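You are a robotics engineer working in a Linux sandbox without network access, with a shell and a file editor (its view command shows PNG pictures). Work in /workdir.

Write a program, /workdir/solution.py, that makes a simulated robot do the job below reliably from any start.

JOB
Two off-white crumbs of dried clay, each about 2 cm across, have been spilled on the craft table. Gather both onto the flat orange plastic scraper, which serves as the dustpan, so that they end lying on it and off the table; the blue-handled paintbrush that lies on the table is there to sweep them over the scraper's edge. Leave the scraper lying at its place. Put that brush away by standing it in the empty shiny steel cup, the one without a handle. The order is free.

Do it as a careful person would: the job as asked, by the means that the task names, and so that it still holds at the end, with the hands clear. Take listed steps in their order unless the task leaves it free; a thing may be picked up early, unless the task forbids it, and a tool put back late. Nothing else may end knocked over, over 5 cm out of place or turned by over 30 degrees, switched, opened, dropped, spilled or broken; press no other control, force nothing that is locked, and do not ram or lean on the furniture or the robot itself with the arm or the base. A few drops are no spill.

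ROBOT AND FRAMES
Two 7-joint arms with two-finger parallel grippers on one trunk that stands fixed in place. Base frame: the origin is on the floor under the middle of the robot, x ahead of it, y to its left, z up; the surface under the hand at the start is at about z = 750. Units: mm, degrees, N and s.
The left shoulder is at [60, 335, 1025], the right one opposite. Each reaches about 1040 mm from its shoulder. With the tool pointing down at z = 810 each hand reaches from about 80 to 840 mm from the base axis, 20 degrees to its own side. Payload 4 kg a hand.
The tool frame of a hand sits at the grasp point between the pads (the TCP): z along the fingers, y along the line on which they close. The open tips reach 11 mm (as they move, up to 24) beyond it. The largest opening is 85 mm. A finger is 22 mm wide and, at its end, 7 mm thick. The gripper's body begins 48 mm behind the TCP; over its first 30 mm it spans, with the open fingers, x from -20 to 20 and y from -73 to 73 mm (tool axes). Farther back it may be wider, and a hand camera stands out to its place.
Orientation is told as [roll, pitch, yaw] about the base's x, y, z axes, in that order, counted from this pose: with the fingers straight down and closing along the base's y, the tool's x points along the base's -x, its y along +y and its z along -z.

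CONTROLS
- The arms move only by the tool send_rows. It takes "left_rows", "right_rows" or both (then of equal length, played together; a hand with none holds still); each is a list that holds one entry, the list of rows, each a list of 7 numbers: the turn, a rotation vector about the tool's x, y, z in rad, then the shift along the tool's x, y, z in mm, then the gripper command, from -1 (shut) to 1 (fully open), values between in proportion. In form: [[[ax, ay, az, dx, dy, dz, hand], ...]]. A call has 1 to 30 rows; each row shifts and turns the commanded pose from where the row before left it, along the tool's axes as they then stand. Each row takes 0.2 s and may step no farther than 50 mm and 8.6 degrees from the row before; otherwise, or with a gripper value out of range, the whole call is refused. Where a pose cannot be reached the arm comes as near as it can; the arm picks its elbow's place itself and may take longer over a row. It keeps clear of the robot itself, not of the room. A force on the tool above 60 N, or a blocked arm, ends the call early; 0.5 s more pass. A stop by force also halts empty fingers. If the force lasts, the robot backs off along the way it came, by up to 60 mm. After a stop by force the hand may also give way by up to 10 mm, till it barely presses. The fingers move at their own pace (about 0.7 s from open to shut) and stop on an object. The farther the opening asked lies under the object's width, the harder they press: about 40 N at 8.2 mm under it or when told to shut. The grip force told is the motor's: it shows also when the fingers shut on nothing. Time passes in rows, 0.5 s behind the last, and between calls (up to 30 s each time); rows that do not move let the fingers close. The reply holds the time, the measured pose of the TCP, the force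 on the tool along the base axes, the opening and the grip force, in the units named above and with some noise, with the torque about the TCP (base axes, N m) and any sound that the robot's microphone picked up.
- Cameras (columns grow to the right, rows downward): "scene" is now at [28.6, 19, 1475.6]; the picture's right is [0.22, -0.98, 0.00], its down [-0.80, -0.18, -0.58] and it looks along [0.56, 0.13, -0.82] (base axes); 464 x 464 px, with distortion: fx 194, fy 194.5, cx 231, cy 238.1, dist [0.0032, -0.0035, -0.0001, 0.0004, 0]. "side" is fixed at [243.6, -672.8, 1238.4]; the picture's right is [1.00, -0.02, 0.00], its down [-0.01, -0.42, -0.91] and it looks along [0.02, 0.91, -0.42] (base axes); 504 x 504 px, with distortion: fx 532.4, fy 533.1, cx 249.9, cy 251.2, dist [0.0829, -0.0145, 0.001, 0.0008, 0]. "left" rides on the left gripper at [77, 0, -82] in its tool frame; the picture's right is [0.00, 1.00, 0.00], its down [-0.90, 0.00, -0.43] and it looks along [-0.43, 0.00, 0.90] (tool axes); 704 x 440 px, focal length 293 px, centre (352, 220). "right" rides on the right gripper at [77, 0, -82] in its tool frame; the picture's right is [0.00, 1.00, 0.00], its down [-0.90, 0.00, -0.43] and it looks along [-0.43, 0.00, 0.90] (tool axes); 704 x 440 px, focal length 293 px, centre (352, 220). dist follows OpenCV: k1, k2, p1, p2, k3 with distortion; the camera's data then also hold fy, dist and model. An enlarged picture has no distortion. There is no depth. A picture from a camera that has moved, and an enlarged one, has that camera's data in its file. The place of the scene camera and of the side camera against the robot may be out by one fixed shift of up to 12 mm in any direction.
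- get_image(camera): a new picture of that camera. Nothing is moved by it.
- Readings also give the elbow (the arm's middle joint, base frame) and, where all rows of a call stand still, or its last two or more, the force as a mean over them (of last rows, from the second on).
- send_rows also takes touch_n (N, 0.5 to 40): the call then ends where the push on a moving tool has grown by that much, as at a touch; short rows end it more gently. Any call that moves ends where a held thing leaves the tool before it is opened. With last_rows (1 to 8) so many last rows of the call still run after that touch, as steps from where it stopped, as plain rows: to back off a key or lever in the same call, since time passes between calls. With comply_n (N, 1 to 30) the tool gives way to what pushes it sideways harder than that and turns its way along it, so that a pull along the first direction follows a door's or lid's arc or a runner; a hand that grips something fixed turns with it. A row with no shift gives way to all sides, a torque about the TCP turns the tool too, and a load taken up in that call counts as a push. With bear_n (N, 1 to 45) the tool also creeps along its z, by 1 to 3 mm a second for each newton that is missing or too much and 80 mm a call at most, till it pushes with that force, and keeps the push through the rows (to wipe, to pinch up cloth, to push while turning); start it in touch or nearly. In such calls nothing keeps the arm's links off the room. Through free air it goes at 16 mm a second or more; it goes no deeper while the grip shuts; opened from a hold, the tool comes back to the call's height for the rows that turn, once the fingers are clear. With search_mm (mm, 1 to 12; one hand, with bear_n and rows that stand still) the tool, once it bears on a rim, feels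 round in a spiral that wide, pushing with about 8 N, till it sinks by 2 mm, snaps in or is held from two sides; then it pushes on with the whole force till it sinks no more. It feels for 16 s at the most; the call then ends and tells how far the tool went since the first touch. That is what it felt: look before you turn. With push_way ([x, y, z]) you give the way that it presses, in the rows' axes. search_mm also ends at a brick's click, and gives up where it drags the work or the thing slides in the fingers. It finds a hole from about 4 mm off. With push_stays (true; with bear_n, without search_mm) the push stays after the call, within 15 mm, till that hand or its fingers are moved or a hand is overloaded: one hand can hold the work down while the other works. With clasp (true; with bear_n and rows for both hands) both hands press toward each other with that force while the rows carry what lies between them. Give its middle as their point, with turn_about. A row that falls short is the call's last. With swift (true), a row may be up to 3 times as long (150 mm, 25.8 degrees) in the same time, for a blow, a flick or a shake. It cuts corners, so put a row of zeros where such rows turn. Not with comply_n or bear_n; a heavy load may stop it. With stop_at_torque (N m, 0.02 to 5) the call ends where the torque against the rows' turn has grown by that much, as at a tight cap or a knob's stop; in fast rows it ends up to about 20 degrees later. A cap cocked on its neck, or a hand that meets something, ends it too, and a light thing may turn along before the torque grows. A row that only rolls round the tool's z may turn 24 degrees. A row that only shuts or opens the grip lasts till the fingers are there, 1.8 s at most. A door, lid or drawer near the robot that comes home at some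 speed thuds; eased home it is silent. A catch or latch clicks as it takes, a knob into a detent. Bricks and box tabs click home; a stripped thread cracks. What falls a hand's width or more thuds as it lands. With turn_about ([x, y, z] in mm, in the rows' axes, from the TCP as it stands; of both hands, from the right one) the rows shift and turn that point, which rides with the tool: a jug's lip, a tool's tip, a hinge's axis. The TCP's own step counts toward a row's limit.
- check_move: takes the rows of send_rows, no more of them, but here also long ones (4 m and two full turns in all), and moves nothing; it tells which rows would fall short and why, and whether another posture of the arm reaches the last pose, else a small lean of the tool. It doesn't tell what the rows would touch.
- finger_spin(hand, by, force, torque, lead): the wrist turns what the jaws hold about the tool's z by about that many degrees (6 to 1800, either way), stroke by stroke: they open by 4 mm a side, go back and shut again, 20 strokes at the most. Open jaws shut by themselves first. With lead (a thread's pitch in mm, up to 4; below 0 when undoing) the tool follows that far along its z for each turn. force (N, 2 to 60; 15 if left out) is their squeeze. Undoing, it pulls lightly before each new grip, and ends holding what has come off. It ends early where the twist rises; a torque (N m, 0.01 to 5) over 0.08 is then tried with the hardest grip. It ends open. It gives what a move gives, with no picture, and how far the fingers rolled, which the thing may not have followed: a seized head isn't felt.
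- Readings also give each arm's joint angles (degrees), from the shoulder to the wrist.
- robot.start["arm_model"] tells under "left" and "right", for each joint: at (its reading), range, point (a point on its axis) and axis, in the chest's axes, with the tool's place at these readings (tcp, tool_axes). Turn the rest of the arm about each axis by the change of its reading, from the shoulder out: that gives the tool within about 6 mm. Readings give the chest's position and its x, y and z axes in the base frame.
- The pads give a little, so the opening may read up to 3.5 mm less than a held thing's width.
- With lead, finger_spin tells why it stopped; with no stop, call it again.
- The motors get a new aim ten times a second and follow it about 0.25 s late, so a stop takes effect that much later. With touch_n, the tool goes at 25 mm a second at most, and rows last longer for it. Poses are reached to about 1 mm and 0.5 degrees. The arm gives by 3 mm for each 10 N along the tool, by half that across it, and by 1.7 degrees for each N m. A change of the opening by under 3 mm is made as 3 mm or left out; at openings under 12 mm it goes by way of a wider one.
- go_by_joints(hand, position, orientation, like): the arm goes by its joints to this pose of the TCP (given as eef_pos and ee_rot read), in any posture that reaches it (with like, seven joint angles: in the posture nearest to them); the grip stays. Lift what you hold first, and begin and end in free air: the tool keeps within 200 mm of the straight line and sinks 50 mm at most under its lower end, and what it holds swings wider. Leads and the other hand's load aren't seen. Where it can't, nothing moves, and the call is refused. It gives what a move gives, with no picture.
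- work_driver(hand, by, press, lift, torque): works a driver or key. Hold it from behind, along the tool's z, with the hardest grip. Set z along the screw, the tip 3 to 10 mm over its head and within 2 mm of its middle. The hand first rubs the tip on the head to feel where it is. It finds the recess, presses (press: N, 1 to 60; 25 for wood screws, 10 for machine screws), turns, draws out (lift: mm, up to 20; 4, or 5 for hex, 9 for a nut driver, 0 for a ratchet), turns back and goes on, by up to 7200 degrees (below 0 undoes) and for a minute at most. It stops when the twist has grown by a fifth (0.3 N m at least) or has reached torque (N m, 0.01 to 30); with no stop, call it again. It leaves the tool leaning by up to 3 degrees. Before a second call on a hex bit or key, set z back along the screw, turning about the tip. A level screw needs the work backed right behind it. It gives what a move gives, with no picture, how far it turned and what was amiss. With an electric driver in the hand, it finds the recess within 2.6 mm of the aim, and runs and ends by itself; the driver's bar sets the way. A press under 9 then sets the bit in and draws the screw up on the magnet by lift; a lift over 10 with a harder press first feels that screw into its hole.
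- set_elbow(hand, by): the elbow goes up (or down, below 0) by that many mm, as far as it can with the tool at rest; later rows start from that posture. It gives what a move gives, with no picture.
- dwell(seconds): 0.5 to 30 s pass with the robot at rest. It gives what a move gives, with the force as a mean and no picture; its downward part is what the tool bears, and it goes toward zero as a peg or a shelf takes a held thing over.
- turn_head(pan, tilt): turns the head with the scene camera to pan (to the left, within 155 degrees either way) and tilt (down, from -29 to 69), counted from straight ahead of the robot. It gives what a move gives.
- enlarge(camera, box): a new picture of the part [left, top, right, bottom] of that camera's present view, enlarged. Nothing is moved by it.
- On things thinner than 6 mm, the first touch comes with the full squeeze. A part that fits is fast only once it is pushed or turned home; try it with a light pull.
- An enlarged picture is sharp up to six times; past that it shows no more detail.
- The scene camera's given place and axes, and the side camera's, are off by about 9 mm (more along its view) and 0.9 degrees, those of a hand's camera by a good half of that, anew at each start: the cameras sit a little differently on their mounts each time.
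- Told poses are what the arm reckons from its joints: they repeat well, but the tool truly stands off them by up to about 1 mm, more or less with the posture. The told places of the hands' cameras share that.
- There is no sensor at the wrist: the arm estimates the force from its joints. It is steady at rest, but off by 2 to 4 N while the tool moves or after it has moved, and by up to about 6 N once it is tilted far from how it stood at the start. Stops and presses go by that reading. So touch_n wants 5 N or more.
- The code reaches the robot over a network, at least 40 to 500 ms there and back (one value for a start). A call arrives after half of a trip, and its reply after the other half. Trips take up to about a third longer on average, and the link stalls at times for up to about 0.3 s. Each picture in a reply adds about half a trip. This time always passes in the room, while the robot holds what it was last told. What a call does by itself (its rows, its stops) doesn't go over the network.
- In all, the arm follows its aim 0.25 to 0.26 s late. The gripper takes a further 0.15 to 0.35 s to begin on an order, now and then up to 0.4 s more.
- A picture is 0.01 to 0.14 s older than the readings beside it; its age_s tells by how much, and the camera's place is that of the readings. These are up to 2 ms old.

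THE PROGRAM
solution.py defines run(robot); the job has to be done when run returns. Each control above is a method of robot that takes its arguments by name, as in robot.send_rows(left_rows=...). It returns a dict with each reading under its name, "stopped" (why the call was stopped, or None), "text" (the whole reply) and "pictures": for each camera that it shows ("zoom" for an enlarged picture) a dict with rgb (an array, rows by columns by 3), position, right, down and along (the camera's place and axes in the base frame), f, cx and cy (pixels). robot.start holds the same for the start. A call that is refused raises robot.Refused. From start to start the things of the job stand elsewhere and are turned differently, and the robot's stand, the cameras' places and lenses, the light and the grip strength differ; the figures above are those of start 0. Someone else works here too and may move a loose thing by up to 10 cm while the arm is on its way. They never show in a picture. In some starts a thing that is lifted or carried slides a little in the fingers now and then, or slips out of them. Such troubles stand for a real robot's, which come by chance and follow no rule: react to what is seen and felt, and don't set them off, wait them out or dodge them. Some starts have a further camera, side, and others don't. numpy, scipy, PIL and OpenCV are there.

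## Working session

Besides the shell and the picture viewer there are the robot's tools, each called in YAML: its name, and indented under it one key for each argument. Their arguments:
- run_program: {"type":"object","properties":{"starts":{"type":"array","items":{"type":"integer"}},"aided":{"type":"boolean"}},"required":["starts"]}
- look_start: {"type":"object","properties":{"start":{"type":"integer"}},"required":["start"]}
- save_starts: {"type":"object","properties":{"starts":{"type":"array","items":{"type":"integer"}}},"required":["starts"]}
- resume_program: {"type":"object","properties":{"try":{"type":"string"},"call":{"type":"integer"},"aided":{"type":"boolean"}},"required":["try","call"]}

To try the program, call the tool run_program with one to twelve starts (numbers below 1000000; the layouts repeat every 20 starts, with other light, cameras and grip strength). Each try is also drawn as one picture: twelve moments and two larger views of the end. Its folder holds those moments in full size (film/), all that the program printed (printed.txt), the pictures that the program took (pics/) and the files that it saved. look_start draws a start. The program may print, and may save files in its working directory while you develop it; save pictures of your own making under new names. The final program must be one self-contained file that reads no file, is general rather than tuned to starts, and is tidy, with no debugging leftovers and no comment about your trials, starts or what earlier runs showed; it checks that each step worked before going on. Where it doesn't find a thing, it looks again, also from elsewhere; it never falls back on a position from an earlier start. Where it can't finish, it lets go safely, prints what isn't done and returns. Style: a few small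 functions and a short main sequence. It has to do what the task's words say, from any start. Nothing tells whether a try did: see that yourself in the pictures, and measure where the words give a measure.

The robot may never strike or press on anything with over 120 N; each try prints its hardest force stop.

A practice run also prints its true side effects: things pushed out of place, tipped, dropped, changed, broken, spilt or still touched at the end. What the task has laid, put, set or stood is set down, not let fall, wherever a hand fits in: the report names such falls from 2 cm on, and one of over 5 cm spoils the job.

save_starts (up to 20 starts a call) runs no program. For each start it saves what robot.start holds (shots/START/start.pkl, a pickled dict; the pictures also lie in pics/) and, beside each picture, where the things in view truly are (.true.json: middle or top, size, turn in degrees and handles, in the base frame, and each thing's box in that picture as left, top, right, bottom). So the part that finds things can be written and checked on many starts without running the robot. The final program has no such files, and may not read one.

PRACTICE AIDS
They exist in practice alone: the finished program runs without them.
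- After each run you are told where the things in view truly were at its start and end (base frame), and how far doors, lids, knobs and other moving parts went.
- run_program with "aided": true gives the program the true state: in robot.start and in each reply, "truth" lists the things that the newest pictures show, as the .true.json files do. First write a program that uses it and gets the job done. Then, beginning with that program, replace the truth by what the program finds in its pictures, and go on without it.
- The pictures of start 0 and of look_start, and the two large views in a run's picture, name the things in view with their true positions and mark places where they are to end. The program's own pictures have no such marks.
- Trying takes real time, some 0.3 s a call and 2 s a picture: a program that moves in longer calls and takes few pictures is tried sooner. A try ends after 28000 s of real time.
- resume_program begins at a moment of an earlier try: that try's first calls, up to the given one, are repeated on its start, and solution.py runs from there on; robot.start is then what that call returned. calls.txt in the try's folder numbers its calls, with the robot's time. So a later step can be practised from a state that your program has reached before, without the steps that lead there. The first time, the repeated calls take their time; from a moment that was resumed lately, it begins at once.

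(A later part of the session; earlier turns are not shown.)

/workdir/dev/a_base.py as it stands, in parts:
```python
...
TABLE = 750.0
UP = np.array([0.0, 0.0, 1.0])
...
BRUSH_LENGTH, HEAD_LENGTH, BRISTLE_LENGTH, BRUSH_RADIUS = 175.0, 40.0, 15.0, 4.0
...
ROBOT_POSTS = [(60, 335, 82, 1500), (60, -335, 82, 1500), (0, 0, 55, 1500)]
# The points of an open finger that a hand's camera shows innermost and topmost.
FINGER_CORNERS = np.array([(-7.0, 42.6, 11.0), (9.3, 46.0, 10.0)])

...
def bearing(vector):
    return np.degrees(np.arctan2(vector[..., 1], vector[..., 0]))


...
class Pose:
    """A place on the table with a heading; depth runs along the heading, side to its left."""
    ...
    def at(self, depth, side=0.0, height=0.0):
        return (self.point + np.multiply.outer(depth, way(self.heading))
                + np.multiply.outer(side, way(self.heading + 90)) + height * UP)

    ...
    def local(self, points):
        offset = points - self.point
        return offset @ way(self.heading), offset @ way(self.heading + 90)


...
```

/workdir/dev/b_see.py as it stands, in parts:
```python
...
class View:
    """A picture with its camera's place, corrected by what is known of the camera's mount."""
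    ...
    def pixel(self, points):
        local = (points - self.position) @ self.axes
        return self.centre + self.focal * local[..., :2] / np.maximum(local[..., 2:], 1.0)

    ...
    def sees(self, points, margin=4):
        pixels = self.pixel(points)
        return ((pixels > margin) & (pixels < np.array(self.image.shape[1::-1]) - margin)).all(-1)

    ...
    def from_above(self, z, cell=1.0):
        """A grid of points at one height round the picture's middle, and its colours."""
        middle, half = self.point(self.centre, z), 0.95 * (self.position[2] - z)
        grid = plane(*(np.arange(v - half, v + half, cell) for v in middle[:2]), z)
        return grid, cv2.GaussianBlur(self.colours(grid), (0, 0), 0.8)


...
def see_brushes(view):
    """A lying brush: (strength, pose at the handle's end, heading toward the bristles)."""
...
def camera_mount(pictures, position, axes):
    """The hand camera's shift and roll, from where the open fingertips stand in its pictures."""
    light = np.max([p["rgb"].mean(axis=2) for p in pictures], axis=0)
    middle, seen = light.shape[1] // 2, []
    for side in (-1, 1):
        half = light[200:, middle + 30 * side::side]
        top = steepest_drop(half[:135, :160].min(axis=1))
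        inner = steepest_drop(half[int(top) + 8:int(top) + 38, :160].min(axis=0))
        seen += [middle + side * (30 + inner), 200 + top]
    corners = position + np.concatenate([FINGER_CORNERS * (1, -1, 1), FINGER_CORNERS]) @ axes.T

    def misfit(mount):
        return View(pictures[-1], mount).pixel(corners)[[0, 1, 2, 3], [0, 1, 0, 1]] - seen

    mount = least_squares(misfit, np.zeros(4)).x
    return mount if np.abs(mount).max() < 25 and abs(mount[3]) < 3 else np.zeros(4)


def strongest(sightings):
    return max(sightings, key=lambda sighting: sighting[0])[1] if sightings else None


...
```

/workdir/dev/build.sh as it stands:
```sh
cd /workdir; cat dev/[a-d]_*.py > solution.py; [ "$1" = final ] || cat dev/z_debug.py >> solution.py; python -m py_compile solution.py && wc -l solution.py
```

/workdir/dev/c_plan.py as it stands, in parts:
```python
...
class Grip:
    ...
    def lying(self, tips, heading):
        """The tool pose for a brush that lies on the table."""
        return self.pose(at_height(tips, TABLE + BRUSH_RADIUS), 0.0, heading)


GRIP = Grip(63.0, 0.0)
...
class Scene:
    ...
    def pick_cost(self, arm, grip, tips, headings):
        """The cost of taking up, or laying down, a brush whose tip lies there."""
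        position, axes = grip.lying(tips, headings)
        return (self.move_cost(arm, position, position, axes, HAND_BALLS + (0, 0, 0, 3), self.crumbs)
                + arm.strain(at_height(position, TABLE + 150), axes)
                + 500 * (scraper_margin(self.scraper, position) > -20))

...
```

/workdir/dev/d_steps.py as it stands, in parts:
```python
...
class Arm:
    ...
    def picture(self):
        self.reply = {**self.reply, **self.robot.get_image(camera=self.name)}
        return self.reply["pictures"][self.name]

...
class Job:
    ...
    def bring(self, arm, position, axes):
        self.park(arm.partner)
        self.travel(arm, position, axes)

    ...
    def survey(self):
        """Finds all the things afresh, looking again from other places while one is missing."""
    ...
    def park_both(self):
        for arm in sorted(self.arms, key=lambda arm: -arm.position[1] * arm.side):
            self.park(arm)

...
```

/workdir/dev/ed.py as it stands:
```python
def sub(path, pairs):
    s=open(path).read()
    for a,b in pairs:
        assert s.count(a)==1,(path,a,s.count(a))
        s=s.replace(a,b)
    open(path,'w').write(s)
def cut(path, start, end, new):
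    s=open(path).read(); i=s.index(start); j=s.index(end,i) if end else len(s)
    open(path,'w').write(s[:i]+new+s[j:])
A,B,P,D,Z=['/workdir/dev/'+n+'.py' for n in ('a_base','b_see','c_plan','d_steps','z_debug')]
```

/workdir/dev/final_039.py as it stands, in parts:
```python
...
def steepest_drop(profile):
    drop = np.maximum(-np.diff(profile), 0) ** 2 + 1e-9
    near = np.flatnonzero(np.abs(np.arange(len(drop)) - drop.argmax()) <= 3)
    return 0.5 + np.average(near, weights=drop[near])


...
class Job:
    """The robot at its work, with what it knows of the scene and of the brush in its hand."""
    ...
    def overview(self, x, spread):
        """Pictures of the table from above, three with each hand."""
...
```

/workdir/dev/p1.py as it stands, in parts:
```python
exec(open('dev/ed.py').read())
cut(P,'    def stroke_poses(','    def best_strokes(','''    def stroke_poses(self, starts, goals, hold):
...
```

run_program:
  starts: [340,342,343,345,346,349,351,352,356,358,359,379]

```text
start 340: the program ran to its end; ended at 346 s after 203 calls; force stops 0; side effects: none; picture: runs/039_start340/film.png
truly, at the start (base frame, mm): blue paintbrush middle [463.0, 31.0, 754.0], turned -80.0 degrees; clay crumb middle [350.0, 45.0, 757.0], turned -141.0 degrees; orange plastic scraper middle [351.0, -141.0, 751.0], turned 57.0 degrees; clay crumb middle [344.0, 93.0, 756.0], turned -99.0 degrees; steel tool cup middle [475.0, 196.0, 795.0], turned -116.0 degrees; clay berry pot middle [663.0, -228.0, 775.0], turned 170.0 degrees; checked drying tray middle [660.0, -240.0, 754.0], turned 90.0 degrees; clay pebble pot middle [669.0, -284.0, 775.0], turned 130.0 degrees; black saucepan middle [805.0, -21.0, 817.0], turned -36.0 degrees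; white tile middle [738.0, 22.0, 755.0], turned 93.0 degrees
truly, at the end (base frame, mm): blue paintbrush middle [466.0, 215.0, 825.0], turned 116.0 degrees; clay crumb middle [352.0, -143.0, 759.0], turned 32.0 degrees; orange plastic scraper middle [356.0, -138.0, 751.0], turned 56.0 degrees; clay crumb middle [337.0, -161.0, 758.0], turned 48.0 degrees; steel tool cup middle [475.0, 196.0, 795.0], turned -116.0 degrees; pink needle tool middle [350.0, 649.0, 753.0], turned 90.0 degrees; clear clay press plate middle [568.0, 625.0, 767.0], turned 98.0 degrees; grey work tile middle [600.0, -600.0, 753.0], turned 85.0 degrees; patterned mug middle [570.0, 464.0, 797.0], turned 150.0 degrees; unpainted puppy figurine middle [638.0, -450.0, 776.0], turned 100.0 degrees; thick wire coil middle [692.0, 682.0, 755.0], turned 90.0 degrees
truly, parts that move: long-nose pliers handle turns from 0 (shut) to 14 (open) degrees: -0 at the start, -0 to -0 on the way, -0 at the end

start 342: the program ran to its end; ended at 359 s after 241 calls; force stops 0; side effects: none; picture: runs/039_start342/film.png
truly, at the start (base frame, mm): blue paintbrush middle [576.0, 43.0, 754.0], turned 101.0 degrees; clay crumb middle [309.0, 91.0, 757.0], turned 108.0 degrees; orange plastic scraper middle [380.0, -281.0, 751.0], turned -41.0 degrees; clay crumb middle [351.0, 143.0, 756.0], turned -150.0 degrees; steel tool cup middle [505.0, 199.0, 795.0], turned -3.0 degrees; patterned mug middle [570.0, 464.0, 797.0], turned 150.0 degrees; peach clay ball middle [662.0, 311.0, 765.0]; small wire coil middle [664.0, 308.0, 755.0], turned 90.0 degrees; red clay punch middle [677.0, 367.0, 763.0], turned 90.0 degrees; crumpled tissue middle [682.0, 176.0, 760.0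]; yellow clay punch middle [672.0, 378.0, 763.0], turned 90.0 degrees; small clear box middle [675.0, 372.0, 759.0], turned 125.0 degrees; white clay disc middle [698.0, 233.0, 754.0]; short pink modelling tool middle [744.0, 312.0, 754.0], turned 96.0 degrees; long-nose pliers handle middle [724.0, 394.0, 755.0], turned to -0.0 degrees (shut 0.0, open 14.0); spray button middle [849.0, 259.0, 849.0], slid to -0.0 (shut 0.0, open 4.0)
truly, at the end (base frame, mm): blue paintbrush middle [499.0, 179.0, 825.0], turned -105.0 degrees; clay crumb middle [379.0, -278.0, 759.0], turned 18.0 degrees; orange plastic scraper middle [383.0, -283.0, 751.0], turned -40.0 degrees; clay crumb middle [361.0, -260.0, 758.0], turned -60.0 degrees; steel tool cup middle [505.0, 199.0, 795.0], turned -3.0 degrees; pink needle tool middle [350.0, 649.0, 753.0], turned 90.0 degrees; clear clay press plate middle [568.0, 625.0, 767.0], turned 98.0 degrees; grey work tile middle [600.0, -600.0, 753.0], turned 85.0 degrees; patterned mug middle [570.0, 464.0, 797.0], turned 150.0 degrees; unpainted puppy figurine middle [638.0, -450.0, 776.0], turned 100.0 degrees; thick wire coil middle [692.0, 682.0, 755.0], turned 90.0 degrees
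truly, parts that move: long-nose pliers handle turns from 0 (shut) to 14 (open) degrees: -0 at the start, -0 to -0 on the way, -0 at the end; spray button slides from 0 (shut) to 4 (open) mm: -0 at the start, -0 to -0 on the way, -0 at the end

start 343: the program ran to its end; ended at 364 s after 242 calls; force stops 0; side effects: none; picture: runs/039_start343/film.png
truly, at the start (base frame, mm): blue paintbrush middle [361.0, 157.0, 754.0], turned 102.0 degrees; clay crumb middle [402.0, -7.0, 757.0], turned -130.0 degrees; orange plastic scraper middle [351.0, -318.0, 751.0], turned 134.0 degrees; clay crumb middle [523.0, -52.0, 756.0], turned 60.0 degrees; steel tool cup middle [462.0, 167.0, 795.0], turned -9.0 degrees; patterned mug middle [520.0, 364.0, 797.0], turned 150.0 degrees; peach clay ball middle [612.0, 211.0, 765.0]; small wire coil middle [614.0, 208.0, 755.0], turned 90.0 degrees; red clay punch middle [627.0, 266.0, 763.0], turned 90.0 degrees; yellow clay punch middle [622.0, 278.0, 763.0], turned 90.0 degrees; small clear box middle [625.0, 272.0, 759.0], turned 125.0 degrees; crumpled tissue middle [632.0, 76.0, 760.0]; white clay disc middle [648.0, 133.0, 754.0]; black saucepan middle [755.0, -121.0, 817.0], turned -36.0 degrees; clay berry pot middle [613.0, -328.0, 775.0], turned 170.0 degrees
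truly, at the end (base frame, mm): blue paintbrush middle [446.0, 195.0, 837.0], turned 120.0 degrees; clay crumb middle [381.0, -346.0, 759.0], turned -149.0 degrees; orange plastic scraper middle [353.0, -319.0, 751.0], turned 134.0 degrees; clay crumb middle [357.0, -326.0, 758.0], turned 21.0 degrees; steel tool cup middle [462.0, 167.0, 795.0], turned -9.0 degrees; pink needle tool middle [300.0, 549.0, 753.0], turned 90.0 degrees; clear clay press plate middle [518.0, 525.0, 767.0], turned 98.0 degrees; grey work tile middle [550.0, -700.0, 753.0], turned 85.0 degrees; unpainted puppy figurine middle [588.0, -550.0, 776.0], turned 100.0 degrees; white paint tube middle [540.0, 798.0, 751.0], turned 85.0 degrees; sky blue paint tube middle [579.0, 798.0, 751.0], turned 85.0 degrees; thick wire coil middle [642.0, 582.0, 755.0], turned 90.0 degrees; patterned mug middle [520.0, 364.0, 797.0], turned 150.0 degrees; cobalt paint tube middle [617.0, 798.0, 751.0], turned 85.0 degrees; clay flower pot middle [625.0, -440.0, 775.0], turned 90.0 degrees; yellow paint dish middle [695.0, -610.0, 756.0], turned 90.0 degrees
truly, parts that move: long-nose pliers handle turns from 0 (shut) to 14 (open) degrees: -0 at the start, -0 to -0 on the way, -0 at the end

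start 345: the program ran to its end; ended at 452 s after 252 calls; force stops 0; side effects: none; picture: runs/039_start345/film.png
truly, at the start (base frame, mm): blue paintbrush middle [278.0, 219.0, 754.0], turned 120.0 degrees; clay crumb middle [392.0, 72.0, 757.0], turned -134.0 degrees; orange plastic scraper middle [344.0, -41.0, 751.0], turned 161.0 degrees; clay crumb middle [297.0, -142.0, 756.0], turned -104.0 degrees; steel tool cup middle [415.0, 193.0, 795.0], turned 90.0 degrees; patterned mug middle [520.0, 464.0, 797.0], turned 150.0 degrees; clay berry pot middle [613.0, -228.0, 775.0], turned 170.0 degrees; peach clay ball middle [612.0, 311.0, 765.0]; checked drying tray middle [610.0, -240.0, 754.0], turned 90.0 degrees; clay pebble pot middle [619.0, -284.0, 775.0], turned 130.0 degrees; small wire coil middle [614.0, 308.0, 755.0], turned 90.0 degrees; yellow clay punch middle [622.0, 378.0, 763.0], turned 90.0 degrees; red clay punch middle [627.0, 366.0, 763.0], turned 90.0 degrees; small clear box middle [625.0, 372.0, 759.0], turned 125.0 degrees; black saucepan middle [755.0, -21.0, 817.0], turned -36.0 degrees; white clay disc middle [648.0, 233.0, 754.0]
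truly, at the end (base frame, mm): blue paintbrush middle [392.0, 216.0, 837.0], turned 135.0 degrees; clay crumb middle [352.0, -46.0, 759.0], turned -162.0 degrees; orange plastic scraper middle [344.0, -43.0, 751.0], turned 162.0 degrees; clay crumb middle [371.0, -57.0, 759.0], turned -107.0 degrees; steel tool cup middle [414.0, 194.0, 795.0], turned 89.0 degrees; pink needle tool middle [300.0, 649.0, 753.0], turned 90.0 degrees; clear clay press plate middle [518.0, 625.0, 767.0], turned 98.0 degrees; grey work tile middle [550.0, -600.0, 753.0], turned 85.0 degrees; patterned mug middle [520.0, 464.0, 797.0], turned 150.0 degrees; unpainted puppy figurine middle [588.0, -450.0, 776.0], turned 100.0 degrees; thick wire coil middle [642.0, 682.0, 755.0], turned 90.0 degrees; sealed white clay pack middle [631.0, 520.0, 757.0]; white paint tube middle [540.0, 898.0, 751.0], turned 85.0 degrees; sky blue paint tube middle [579.0, 898.0, 751.0], turned 85.0 degrees
truly, parts that move: long-nose pliers handle turns from 0 (shut) to 14 (open) degrees: -0 at the start, -0 to -0 on the way, -0 at the end

start 346: the program ran to its end; ended at 326 s after 230 calls; force stops 0; side effects: none; picture: runs/039_start346/film.png
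truly, at the start (base frame, mm): blue paintbrush middle [366.0, 219.0, 754.0], turned 97.0 degrees; clay crumb middle [238.0, 39.0, 757.0], turned 176.0 degrees; orange plastic scraper middle [278.0, -201.0, 751.0], turned -18.0 degrees; clay crumb middle [268.0, 128.0, 756.0], turned 148.0 degrees; steel tool cup middle [475.0, 248.0, 795.0], turned 131.0 degrees; patterned mug middle [520.0, 414.0, 797.0], turned 150.0 degrees; peach clay ball middle [612.0, 261.0, 765.0]; yellow clay punch middle [622.0, 328.0, 763.0], turned 90.0 degrees; red clay punch middle [627.0, 316.0, 763.0], turned 90.0 degrees; small clear box middle [625.0, 322.0, 759.0], turned 125.0 degrees; small wire coil middle [614.0, 258.0, 755.0], turned 90.0 degrees; long-nose pliers handle middle [674.0, 344.0, 755.0], turned to -0.0 degrees (shut 0.0, open 14.0); long-nose pliers middle [658.0, 380.0, 755.0], turned 2.0 degrees; sealed white clay pack middle [631.0, 470.0, 757.0]; white clay disc middle [648.0, 183.0, 754.0]; short pink modelling tool middle [694.0, 262.0, 754.0], turned 96.0 degrees
truly, at the end (base frame, mm): blue paintbrush middle [478.0, 270.0, 825.0], turned 74.0 degrees; clay crumb middle [273.0, -198.0, 759.0], turned -97.0 degrees; orange plastic scraper middle [279.0, -202.0, 751.0], turned -18.0 degrees; clay crumb middle [247.0, -188.0, 758.0], turned 4.0 degrees; steel tool cup middle [475.0, 249.0, 795.0], turned 131.0 degrees; pink needle tool middle [300.0, 599.0, 753.0], turned 90.0 degrees; clear clay press plate middle [518.0, 575.0, 767.0], turned 98.0 degrees; grey work tile middle [550.0, -650.0, 753.0], turned 85.0 degrees; unpainted puppy figurine middle [588.0, -500.0, 776.0], turned 100.0 degrees; patterned mug middle [520.0, 414.0, 797.0], turned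 150.0 degrees; white paint tube middle [540.0, 848.0, 751.0], turned 85.0 degrees; thick wire coil middle [642.0, 632.0, 755.0], turned 90.0 degrees; sky blue paint tube middle [579.0, 848.0, 751.0], turned 85.0 degrees; sealed white clay pack middle [631.0, 470.0, 757.0]; cobalt paint tube middle [617.0, 848.0, 751.0], turned 85.0 degrees
truly, parts that move: long-nose pliers handle turns from 0 (shut) to 14 (open) degrees: -0 at the start, -0 to -0 on the way, -0 at the end; spray button slides from 0 (shut) to 4 (open) mm: -0 at the start, -0 to -0 on the way, -0 at the end

start 349: the program ran to its end; ended at 303 s after 180 calls; force stops 0; side effects: none; picture: runs/039_start349/film.png
truly, at the start (base frame, mm): blue paintbrush middle [501.0, 82.0, 754.0], turned 118.0 degrees; clay crumb middle [559.0, -24.0, 757.0], turned 49.0 degrees; orange plastic scraper middle [344.0, 122.0, 751.0], turned 137.0 degrees; clay crumb middle [493.0, -54.0, 756.0], turned 172.0 degrees; steel tool cup middle [529.0, 253.0, 795.0], turned -117.0 degrees; patterned mug middle [570.0, 464.0, 797.0], turned 150.0 degrees; peach clay ball middle [662.0, 311.0, 765.0]; small wire coil middle [664.0, 308.0, 755.0], turned 90.0 degrees; yellow clay punch middle [672.0, 378.0, 763.0], turned 90.0 degrees; red clay punch middle [677.0, 367.0, 763.0], turned 90.0 degrees; small clear box middle [675.0, 372.0, 759.0], turned 125.0 degrees
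truly, at the end (base frame, mm): blue paintbrush middle [539.0, 272.0, 825.0], turned 75.0 degrees; clay crumb middle [369.0, 105.0, 759.0], turned 24.0 degrees; orange plastic scraper middle [344.0, 124.0, 751.0], turned 137.0 degrees; clay crumb middle [352.0, 116.0, 758.0], turned 9.0 degrees; steel tool cup middle [529.0, 253.0, 795.0], turned -117.0 degrees; pink needle tool middle [350.0, 649.0, 753.0], turned 90.0 degrees; clear clay press plate middle [568.0, 625.0, 767.0], turned 98.0 degrees; grey work tile middle [600.0, -600.0, 753.0], turned 85.0 degrees; patterned mug middle [570.0, 464.0, 797.0], turned 150.0 degrees; unpainted puppy figurine middle [638.0, -450.0, 776.0], turned 100.0 degrees; thick wire coil middle [692.0, 682.0, 755.0], turned 90.0 degrees
truly, parts that move: long-nose pliers handle turns from 0 (shut) to 14 (open) degrees: -0 at the start, -0 to -0 on the way, -0 at the end; spray button slides from 0 (shut) to 4 (open) mm: -0 at the start, -0 to -0 on the way, -0 at the end

start 351: the program ran to its end; ended at 676 s after 426 calls; force stops 0; side effects: none; picture: runs/039_start351/film.png
truly, at the start (base frame, mm): blue paintbrush middle [323.0, 84.0, 754.0], turned 101.0 degrees; clay crumb middle [436.0, -118.0, 757.0], turned 171.0 degrees; orange plastic scraper middle [505.0, -215.0, 751.0], turned 3.0 degrees; clay crumb middle [481.0, -331.0, 756.0], turned 11.0 degrees; steel tool cup middle [552.0, 0.0, 795.0], turned 94.0 degrees; crumpled tissue middle [682.0, 76.0, 760.0]; white clay disc middle [698.0, 133.0, 754.0]; black saucepan middle [805.0, -121.0, 817.0], turned -36.0 degrees; peach clay ball middle [662.0, 211.0, 765.0]; small wire coil middle [664.0, 208.0, 755.0], turned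 90.0 degrees; white tile middle [738.0, -78.0, 755.0], turned 93.0 degrees; spray button middle [849.0, 159.0, 849.0], slid to -0.0 (shut 0.0, open 4.0); spray head middle [849.0, 159.0, 798.0], turned 90.0 degrees; red clay punch middle [677.0, 267.0, 763.0], turned 90.0 degrees; yellow clay punch middle [672.0, 278.0, 763.0], turned 90.0 degrees; short pink modelling tool middle [744.0, 212.0, 754.0], turned 96.0 degrees
truly, at the end (base frame, mm): blue paintbrush middle [574.0, -23.0, 837.0], turned -45.0 degrees; clay crumb middle [504.0, -212.0, 759.0], turned 59.0 degrees; orange plastic scraper middle [509.0, -213.0, 751.0], turned 1.0 degrees; clay crumb middle [475.0, -218.0, 758.0], turned -113.0 degrees; steel tool cup middle [552.0, 0.0, 795.0], turned 93.0 degrees; pink needle tool middle [350.0, 549.0, 753.0], turned 90.0 degrees; clear clay press plate middle [568.0, 525.0, 767.0], turned 98.0 degrees; grey work tile middle [600.0, -700.0, 753.0], turned 85.0 degrees; unpainted puppy figurine middle [638.0, -550.0, 776.0], turned 100.0 degrees; white paint tube middle [590.0, 798.0, 751.0], turned 85.0 degrees; sky blue paint tube middle [629.0, 798.0, 751.0], turned 85.0 degrees; patterned mug middle [570.0, 364.0, 797.0], turned 150.0 degrees; thick wire coil middle [692.0, 582.0, 755.0], turned 90.0 degrees
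truly, parts that move: spray button slides from 0 (shut) to 4 (open) mm: -0 at the start, -0 to -0 on the way, -0 at the end

start 352: the program ran to its end; ended at 398 s after 249 calls; force stops 0; side effects: none; picture: runs/039_start352/film.png
truly, at the start (base frame, mm): blue paintbrush middle [506.0, -321.0, 754.0], turned -97.0 degrees; clay crumb middle [528.0, 182.0, 757.0], turned -56.0 degrees; orange plastic scraper middle [324.0, -356.0, 751.0], turned -122.0 degrees; clay crumb middle [311.0, -26.0, 756.0], turned -2.0 degrees; steel tool cup middle [607.0, 214.0, 795.0], turned 94.0 degrees; peach clay ball middle [712.0, 261.0, 765.0]; patterned mug middle [620.0, 414.0, 797.0], turned 150.0 degrees; crumpled tissue middle [732.0, 126.0, 760.0]; small wire coil middle [714.0, 258.0, 755.0], turned 90.0 degrees; white clay disc middle [748.0, 183.0, 754.0]
truly, at the end (base frame, mm): blue paintbrush middle [616.0, 245.0, 837.0], turned 75.0 degrees; clay crumb middle [346.0, -332.0, 759.0], turned -67.0 degrees; orange plastic scraper middle [324.0, -357.0, 751.0], turned -122.0 degrees; clay crumb middle [327.0, -354.0, 759.0], turned -39.0 degrees; steel tool cup middle [607.0, 215.0, 795.0], turned 94.0 degrees; pink needle tool middle [400.0, 599.0, 753.0], turned 90.0 degrees; clear clay press plate middle [618.0, 575.0, 767.0], turned 98.0 degrees; grey work tile middle [650.0, -650.0, 753.0], turned 85.0 degrees; patterned mug middle [620.0, 414.0, 797.0], turned 150.0 degrees; unpainted puppy figurine middle [688.0, -500.0, 776.0], turned 100.0 degrees
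truly, parts that move: long-nose pliers handle turns from 0 (shut) to 14 (open) degrees: -0 at the start, -0 to -0 on the way, -0 at the end; spray button slides from 0 (shut) to 4 (open) mm: -0 at the start, -0 to -0 on the way, -0 at the end

start 356: the program ran to its end; ended at 415 s after 284 calls; force stops 0; side effects: none; picture: runs/039_start356/film.png
truly, at the start (base frame, mm): blue paintbrush middle [390.0, 1.0, 754.0], turned 105.0 degrees; clay crumb middle [553.0, -270.0, 757.0], turned -112.0 degrees; orange plastic scraper middle [559.0, -65.0, 751.0], turned 171.0 degrees; clay crumb middle [250.0, -142.0, 756.0], turned -167.0 degrees; steel tool cup middle [485.0, 56.0, 795.0], turned 56.0 degrees; crumpled tissue middle [682.0, 76.0, 760.0]; peach clay ball middle [662.0, 211.0, 765.0]; small wire coil middle [664.0, 208.0, 755.0], turned 90.0 degrees; white clay disc middle [698.0, 133.0, 754.0]; patterned mug middle [570.0, 364.0, 797.0], turned 150.0 degrees; red clay punch middle [677.0, 267.0, 763.0], turned 90.0 degrees; yellow clay punch middle [672.0, 278.0, 763.0], turned 90.0 degrees; small clear box middle [675.0, 272.0, 759.0], turned 125.0 degrees; clay berry pot middle [663.0, -328.0, 775.0], turned 170.0 degrees
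truly, at the end (base frame, mm): blue paintbrush middle [473.0, 73.0, 825.0], turned 120.0 degrees; clay crumb middle [567.0, -68.0, 760.0], turned -54.0 degrees; orange plastic scraper middle [560.0, -67.0, 751.0], turned 171.0 degrees; clay crumb middle [597.0, -68.0, 758.0], turned 19.0 degrees; steel tool cup middle [485.0, 56.0, 795.0], turned 56.0 degrees; pink needle tool middle [350.0, 549.0, 753.0], turned 90.0 degrees; clear clay press plate middle [568.0, 525.0, 767.0], turned 98.0 degrees; grey work tile middle [600.0, -700.0, 753.0], turned 85.0 degrees; unpainted puppy figurine middle [638.0, -550.0, 776.0], turned 100.0 degrees; white paint tube middle [590.0, 798.0, 751.0], turned 85.0 degrees; sky blue paint tube middle [629.0, 798.0, 751.0], turned 85.0 degrees; patterned mug middle [570.0, 364.0, 797.0], turned 150.0 degrees; thick wire coil middle [692.0, 582.0, 755.0], turned 90.0 degrees
truly, parts that move: round-nose pliers handle turns from 0 (shut) to 17 (open) degrees: -0 at the start, -0 to -0 on the way, -0 at the end; long-nose pliers handle turns from 0 (shut) to 14 (open) degrees: -0 at the start, -0 to -0 on the way, -0 at the end

start 358: the program ran to its end; ended at 888 s after 506 calls; force stops 0; side effects: none; picture: runs/039_start358/film.png
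truly, at the start (base frame, mm): blue paintbrush middle [357.0, 92.0, 754.0], turned -163.0 degrees; clay crumb middle [620.0, -108.0, 757.0], turned 5.0 degrees; orange plastic scraper middle [387.0, -203.0, 751.0], turned 162.0 degrees; clay crumb middle [540.0, -106.0, 756.0], turned -59.0 degrees; steel tool cup middle [578.0, 94.0, 795.0], turned -171.0 degrees; patterned mug middle [620.0, 414.0, 797.0], turned 150.0 degrees; peach clay ball middle [712.0, 261.0, 765.0]; crumpled tissue middle [732.0, 126.0, 760.0]; small wire coil middle [714.0, 258.0, 755.0], turned 90.0 degrees
truly, at the end (base frame, mm): blue paintbrush middle [467.0, -128.0, 754.0], turned -60.0 degrees; clay crumb middle [427.0, -219.0, 761.0], turned -150.0 degrees; orange plastic scraper middle [388.0, -204.0, 751.0], turned 162.0 degrees; clay crumb middle [395.0, -205.0, 759.0], turned -114.0 degrees; steel tool cup middle [578.0, 94.0, 795.0], turned -171.0 degrees; pink needle tool middle [400.0, 599.0, 753.0], turned 90.0 degrees; clear clay press plate middle [618.0, 575.0, 767.0], turned 98.0 degrees; grey work tile middle [650.0, -650.0, 753.0], turned 85.0 degrees; patterned mug middle [620.0, 414.0, 797.0], turned 150.0 degrees; unpainted puppy figurine middle [688.0, -500.0, 776.0], turned 100.0 degrees
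truly, parts that move: long-nose pliers handle turns from 0 (shut) to 14 (open) degrees: -0 at the start, -0 to -0 on the way, -0 at the end
Not done: standing the brush in the cup (the brush is not where it should be).

start 359: the program ran to its end; ended at 344 s after 226 calls; force stops 0; side effects: none; picture: runs/039_start359/film.png
truly, at the start (base frame, mm): blue paintbrush middle [359.0, 141.0, 754.0], turned 91.0 degrees; clay crumb middle [488.0, 199.0, 757.0], turned -147.0 degrees; orange plastic scraper middle [309.0, -187.0, 751.0], turned 123.0 degrees; clay crumb middle [261.0, 92.0, 756.0], turned 123.0 degrees; steel tool cup middle [549.0, 73.0, 795.0], turned 171.0 degrees; patterned mug middle [570.0, 413.0, 797.0], turned 150.0 degrees; peach clay ball middle [662.0, 260.0, 765.0]; yellow clay punch middle [673.0, 328.0, 763.0], turned 90.0 degrees; small wire coil middle [664.0, 258.0, 755.0], turned 90.0 degrees; red clay punch middle [678.0, 316.0, 763.0], turned 90.0 degrees; small clear box middle [675.0, 322.0, 759.0], turned 125.0 degrees; white clay disc middle [698.0, 183.0, 754.0]; crumpled tissue middle [682.0, 126.0, 760.0]; long-nose pliers handle middle [724.0, 343.0, 755.0], turned to -0.0 degrees (shut 0.0, open 14.0); short pink modelling tool middle [744.0, 262.0, 754.0], turned 96.0 degrees; long-nose pliers middle [708.0, 380.0, 755.0], turned 2.0 degrees
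truly, at the end (base frame, mm): blue paintbrush middle [566.0, 60.0, 825.0], turned -31.0 degrees; clay crumb middle [323.0, -216.0, 759.0], turned 180.0 degrees; orange plastic scraper middle [309.0, -187.0, 751.0], turned 122.0 degrees; clay crumb middle [310.0, -194.0, 758.0], turned -18.0 degrees; steel tool cup middle [549.0, 73.0, 795.0], turned 171.0 degrees; pink needle tool middle [350.0, 599.0, 753.0], turned 90.0 degrees; clear clay press plate middle [568.0, 575.0, 767.0], turned 98.0 degrees; grey work tile middle [600.0, -650.0, 753.0], turned 85.0 degrees; patterned mug middle [570.0, 413.0, 797.0], turned 150.0 degrees; unpainted puppy figurine middle [638.0, -500.0, 776.0], turned 100.0 degrees; white paint tube middle [590.0, 848.0, 751.0], turned 85.0 degrees; thick wire coil middle [692.0, 632.0, 755.0], turned 90.0 degrees
truly, parts that move: long-nose pliers handle turns from 0 (shut) to 14 (open) degrees: -0 at the start, -0 to -0 on the way, -0 at the end; spray button slides from 0 (shut) to 4 (open) mm: -0 at the start, -0 to -0 on the way, -0 at the end

start 379: the program ran to its end; ended at 388 s after 227 calls; force stops 0; side effects: none; picture: runs/039_start379/film.png
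truly, at the start (base frame, mm): blue paintbrush middle [359.0, 141.0, 754.0], turned 91.0 degrees; clay crumb middle [488.0, 199.0, 757.0], turned -147.0 degrees; orange plastic scraper middle [309.0, -187.0, 751.0], turned 123.0 degrees; clay crumb middle [261.0, 92.0, 756.0], turned 123.0 degrees; steel tool cup middle [549.0, 73.0, 795.0], turned 171.0 degrees; clay berry pot middle [663.0, -278.0, 775.0], turned 170.0 degrees; checked drying tray middle [660.0, -290.0, 754.0], turned 90.0 degrees; black saucepan middle [805.0, -71.0, 817.0], turned -36.0 degrees; clay pebble pot middle [669.0, -334.0, 775.0], turned 130.0 degrees; patterned mug middle [570.0, 413.0, 797.0], turned 150.0 degrees; white tile middle [738.0, -28.0, 755.0], turned 93.0 degrees
truly, at the end (base frame, mm): blue paintbrush middle [576.0, 56.0, 837.0], turned -30.0 degrees; clay crumb middle [327.0, -210.0, 760.0], turned -129.0 degrees; orange plastic scraper middle [310.0, -187.0, 751.0], turned 122.0 degrees; clay crumb middle [315.0, -195.0, 758.0], turned -29.0 degrees; steel tool cup middle [549.0, 73.0, 795.0], turned 171.0 degrees; pink needle tool middle [350.0, 599.0, 753.0], turned 90.0 degrees; clear clay press plate middle [568.0, 575.0, 767.0], turned 98.0 degrees; grey work tile middle [600.0, -650.0, 753.0], turned 85.0 degrees; patterned mug middle [570.0, 413.0, 797.0], turned 150.0 degrees; unpainted puppy figurine middle [638.0, -500.0, 776.0], turned 100.0 degrees; white paint tube middle [590.0, 848.0, 751.0], turned 85.0 degrees; thick wire coil middle [692.0, 632.0, 755.0], turned 90.0 degrees
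truly, parts that move: long-nose pliers handle turns from 0 (shut) to 14 (open) degrees: -0 at the start, -0 to -0 on the way, -0 at the end; spray button slides from 0 (shut) to 4 (open) mm: -0 at the start, -0 to -0 on the way, -0 at the end
```

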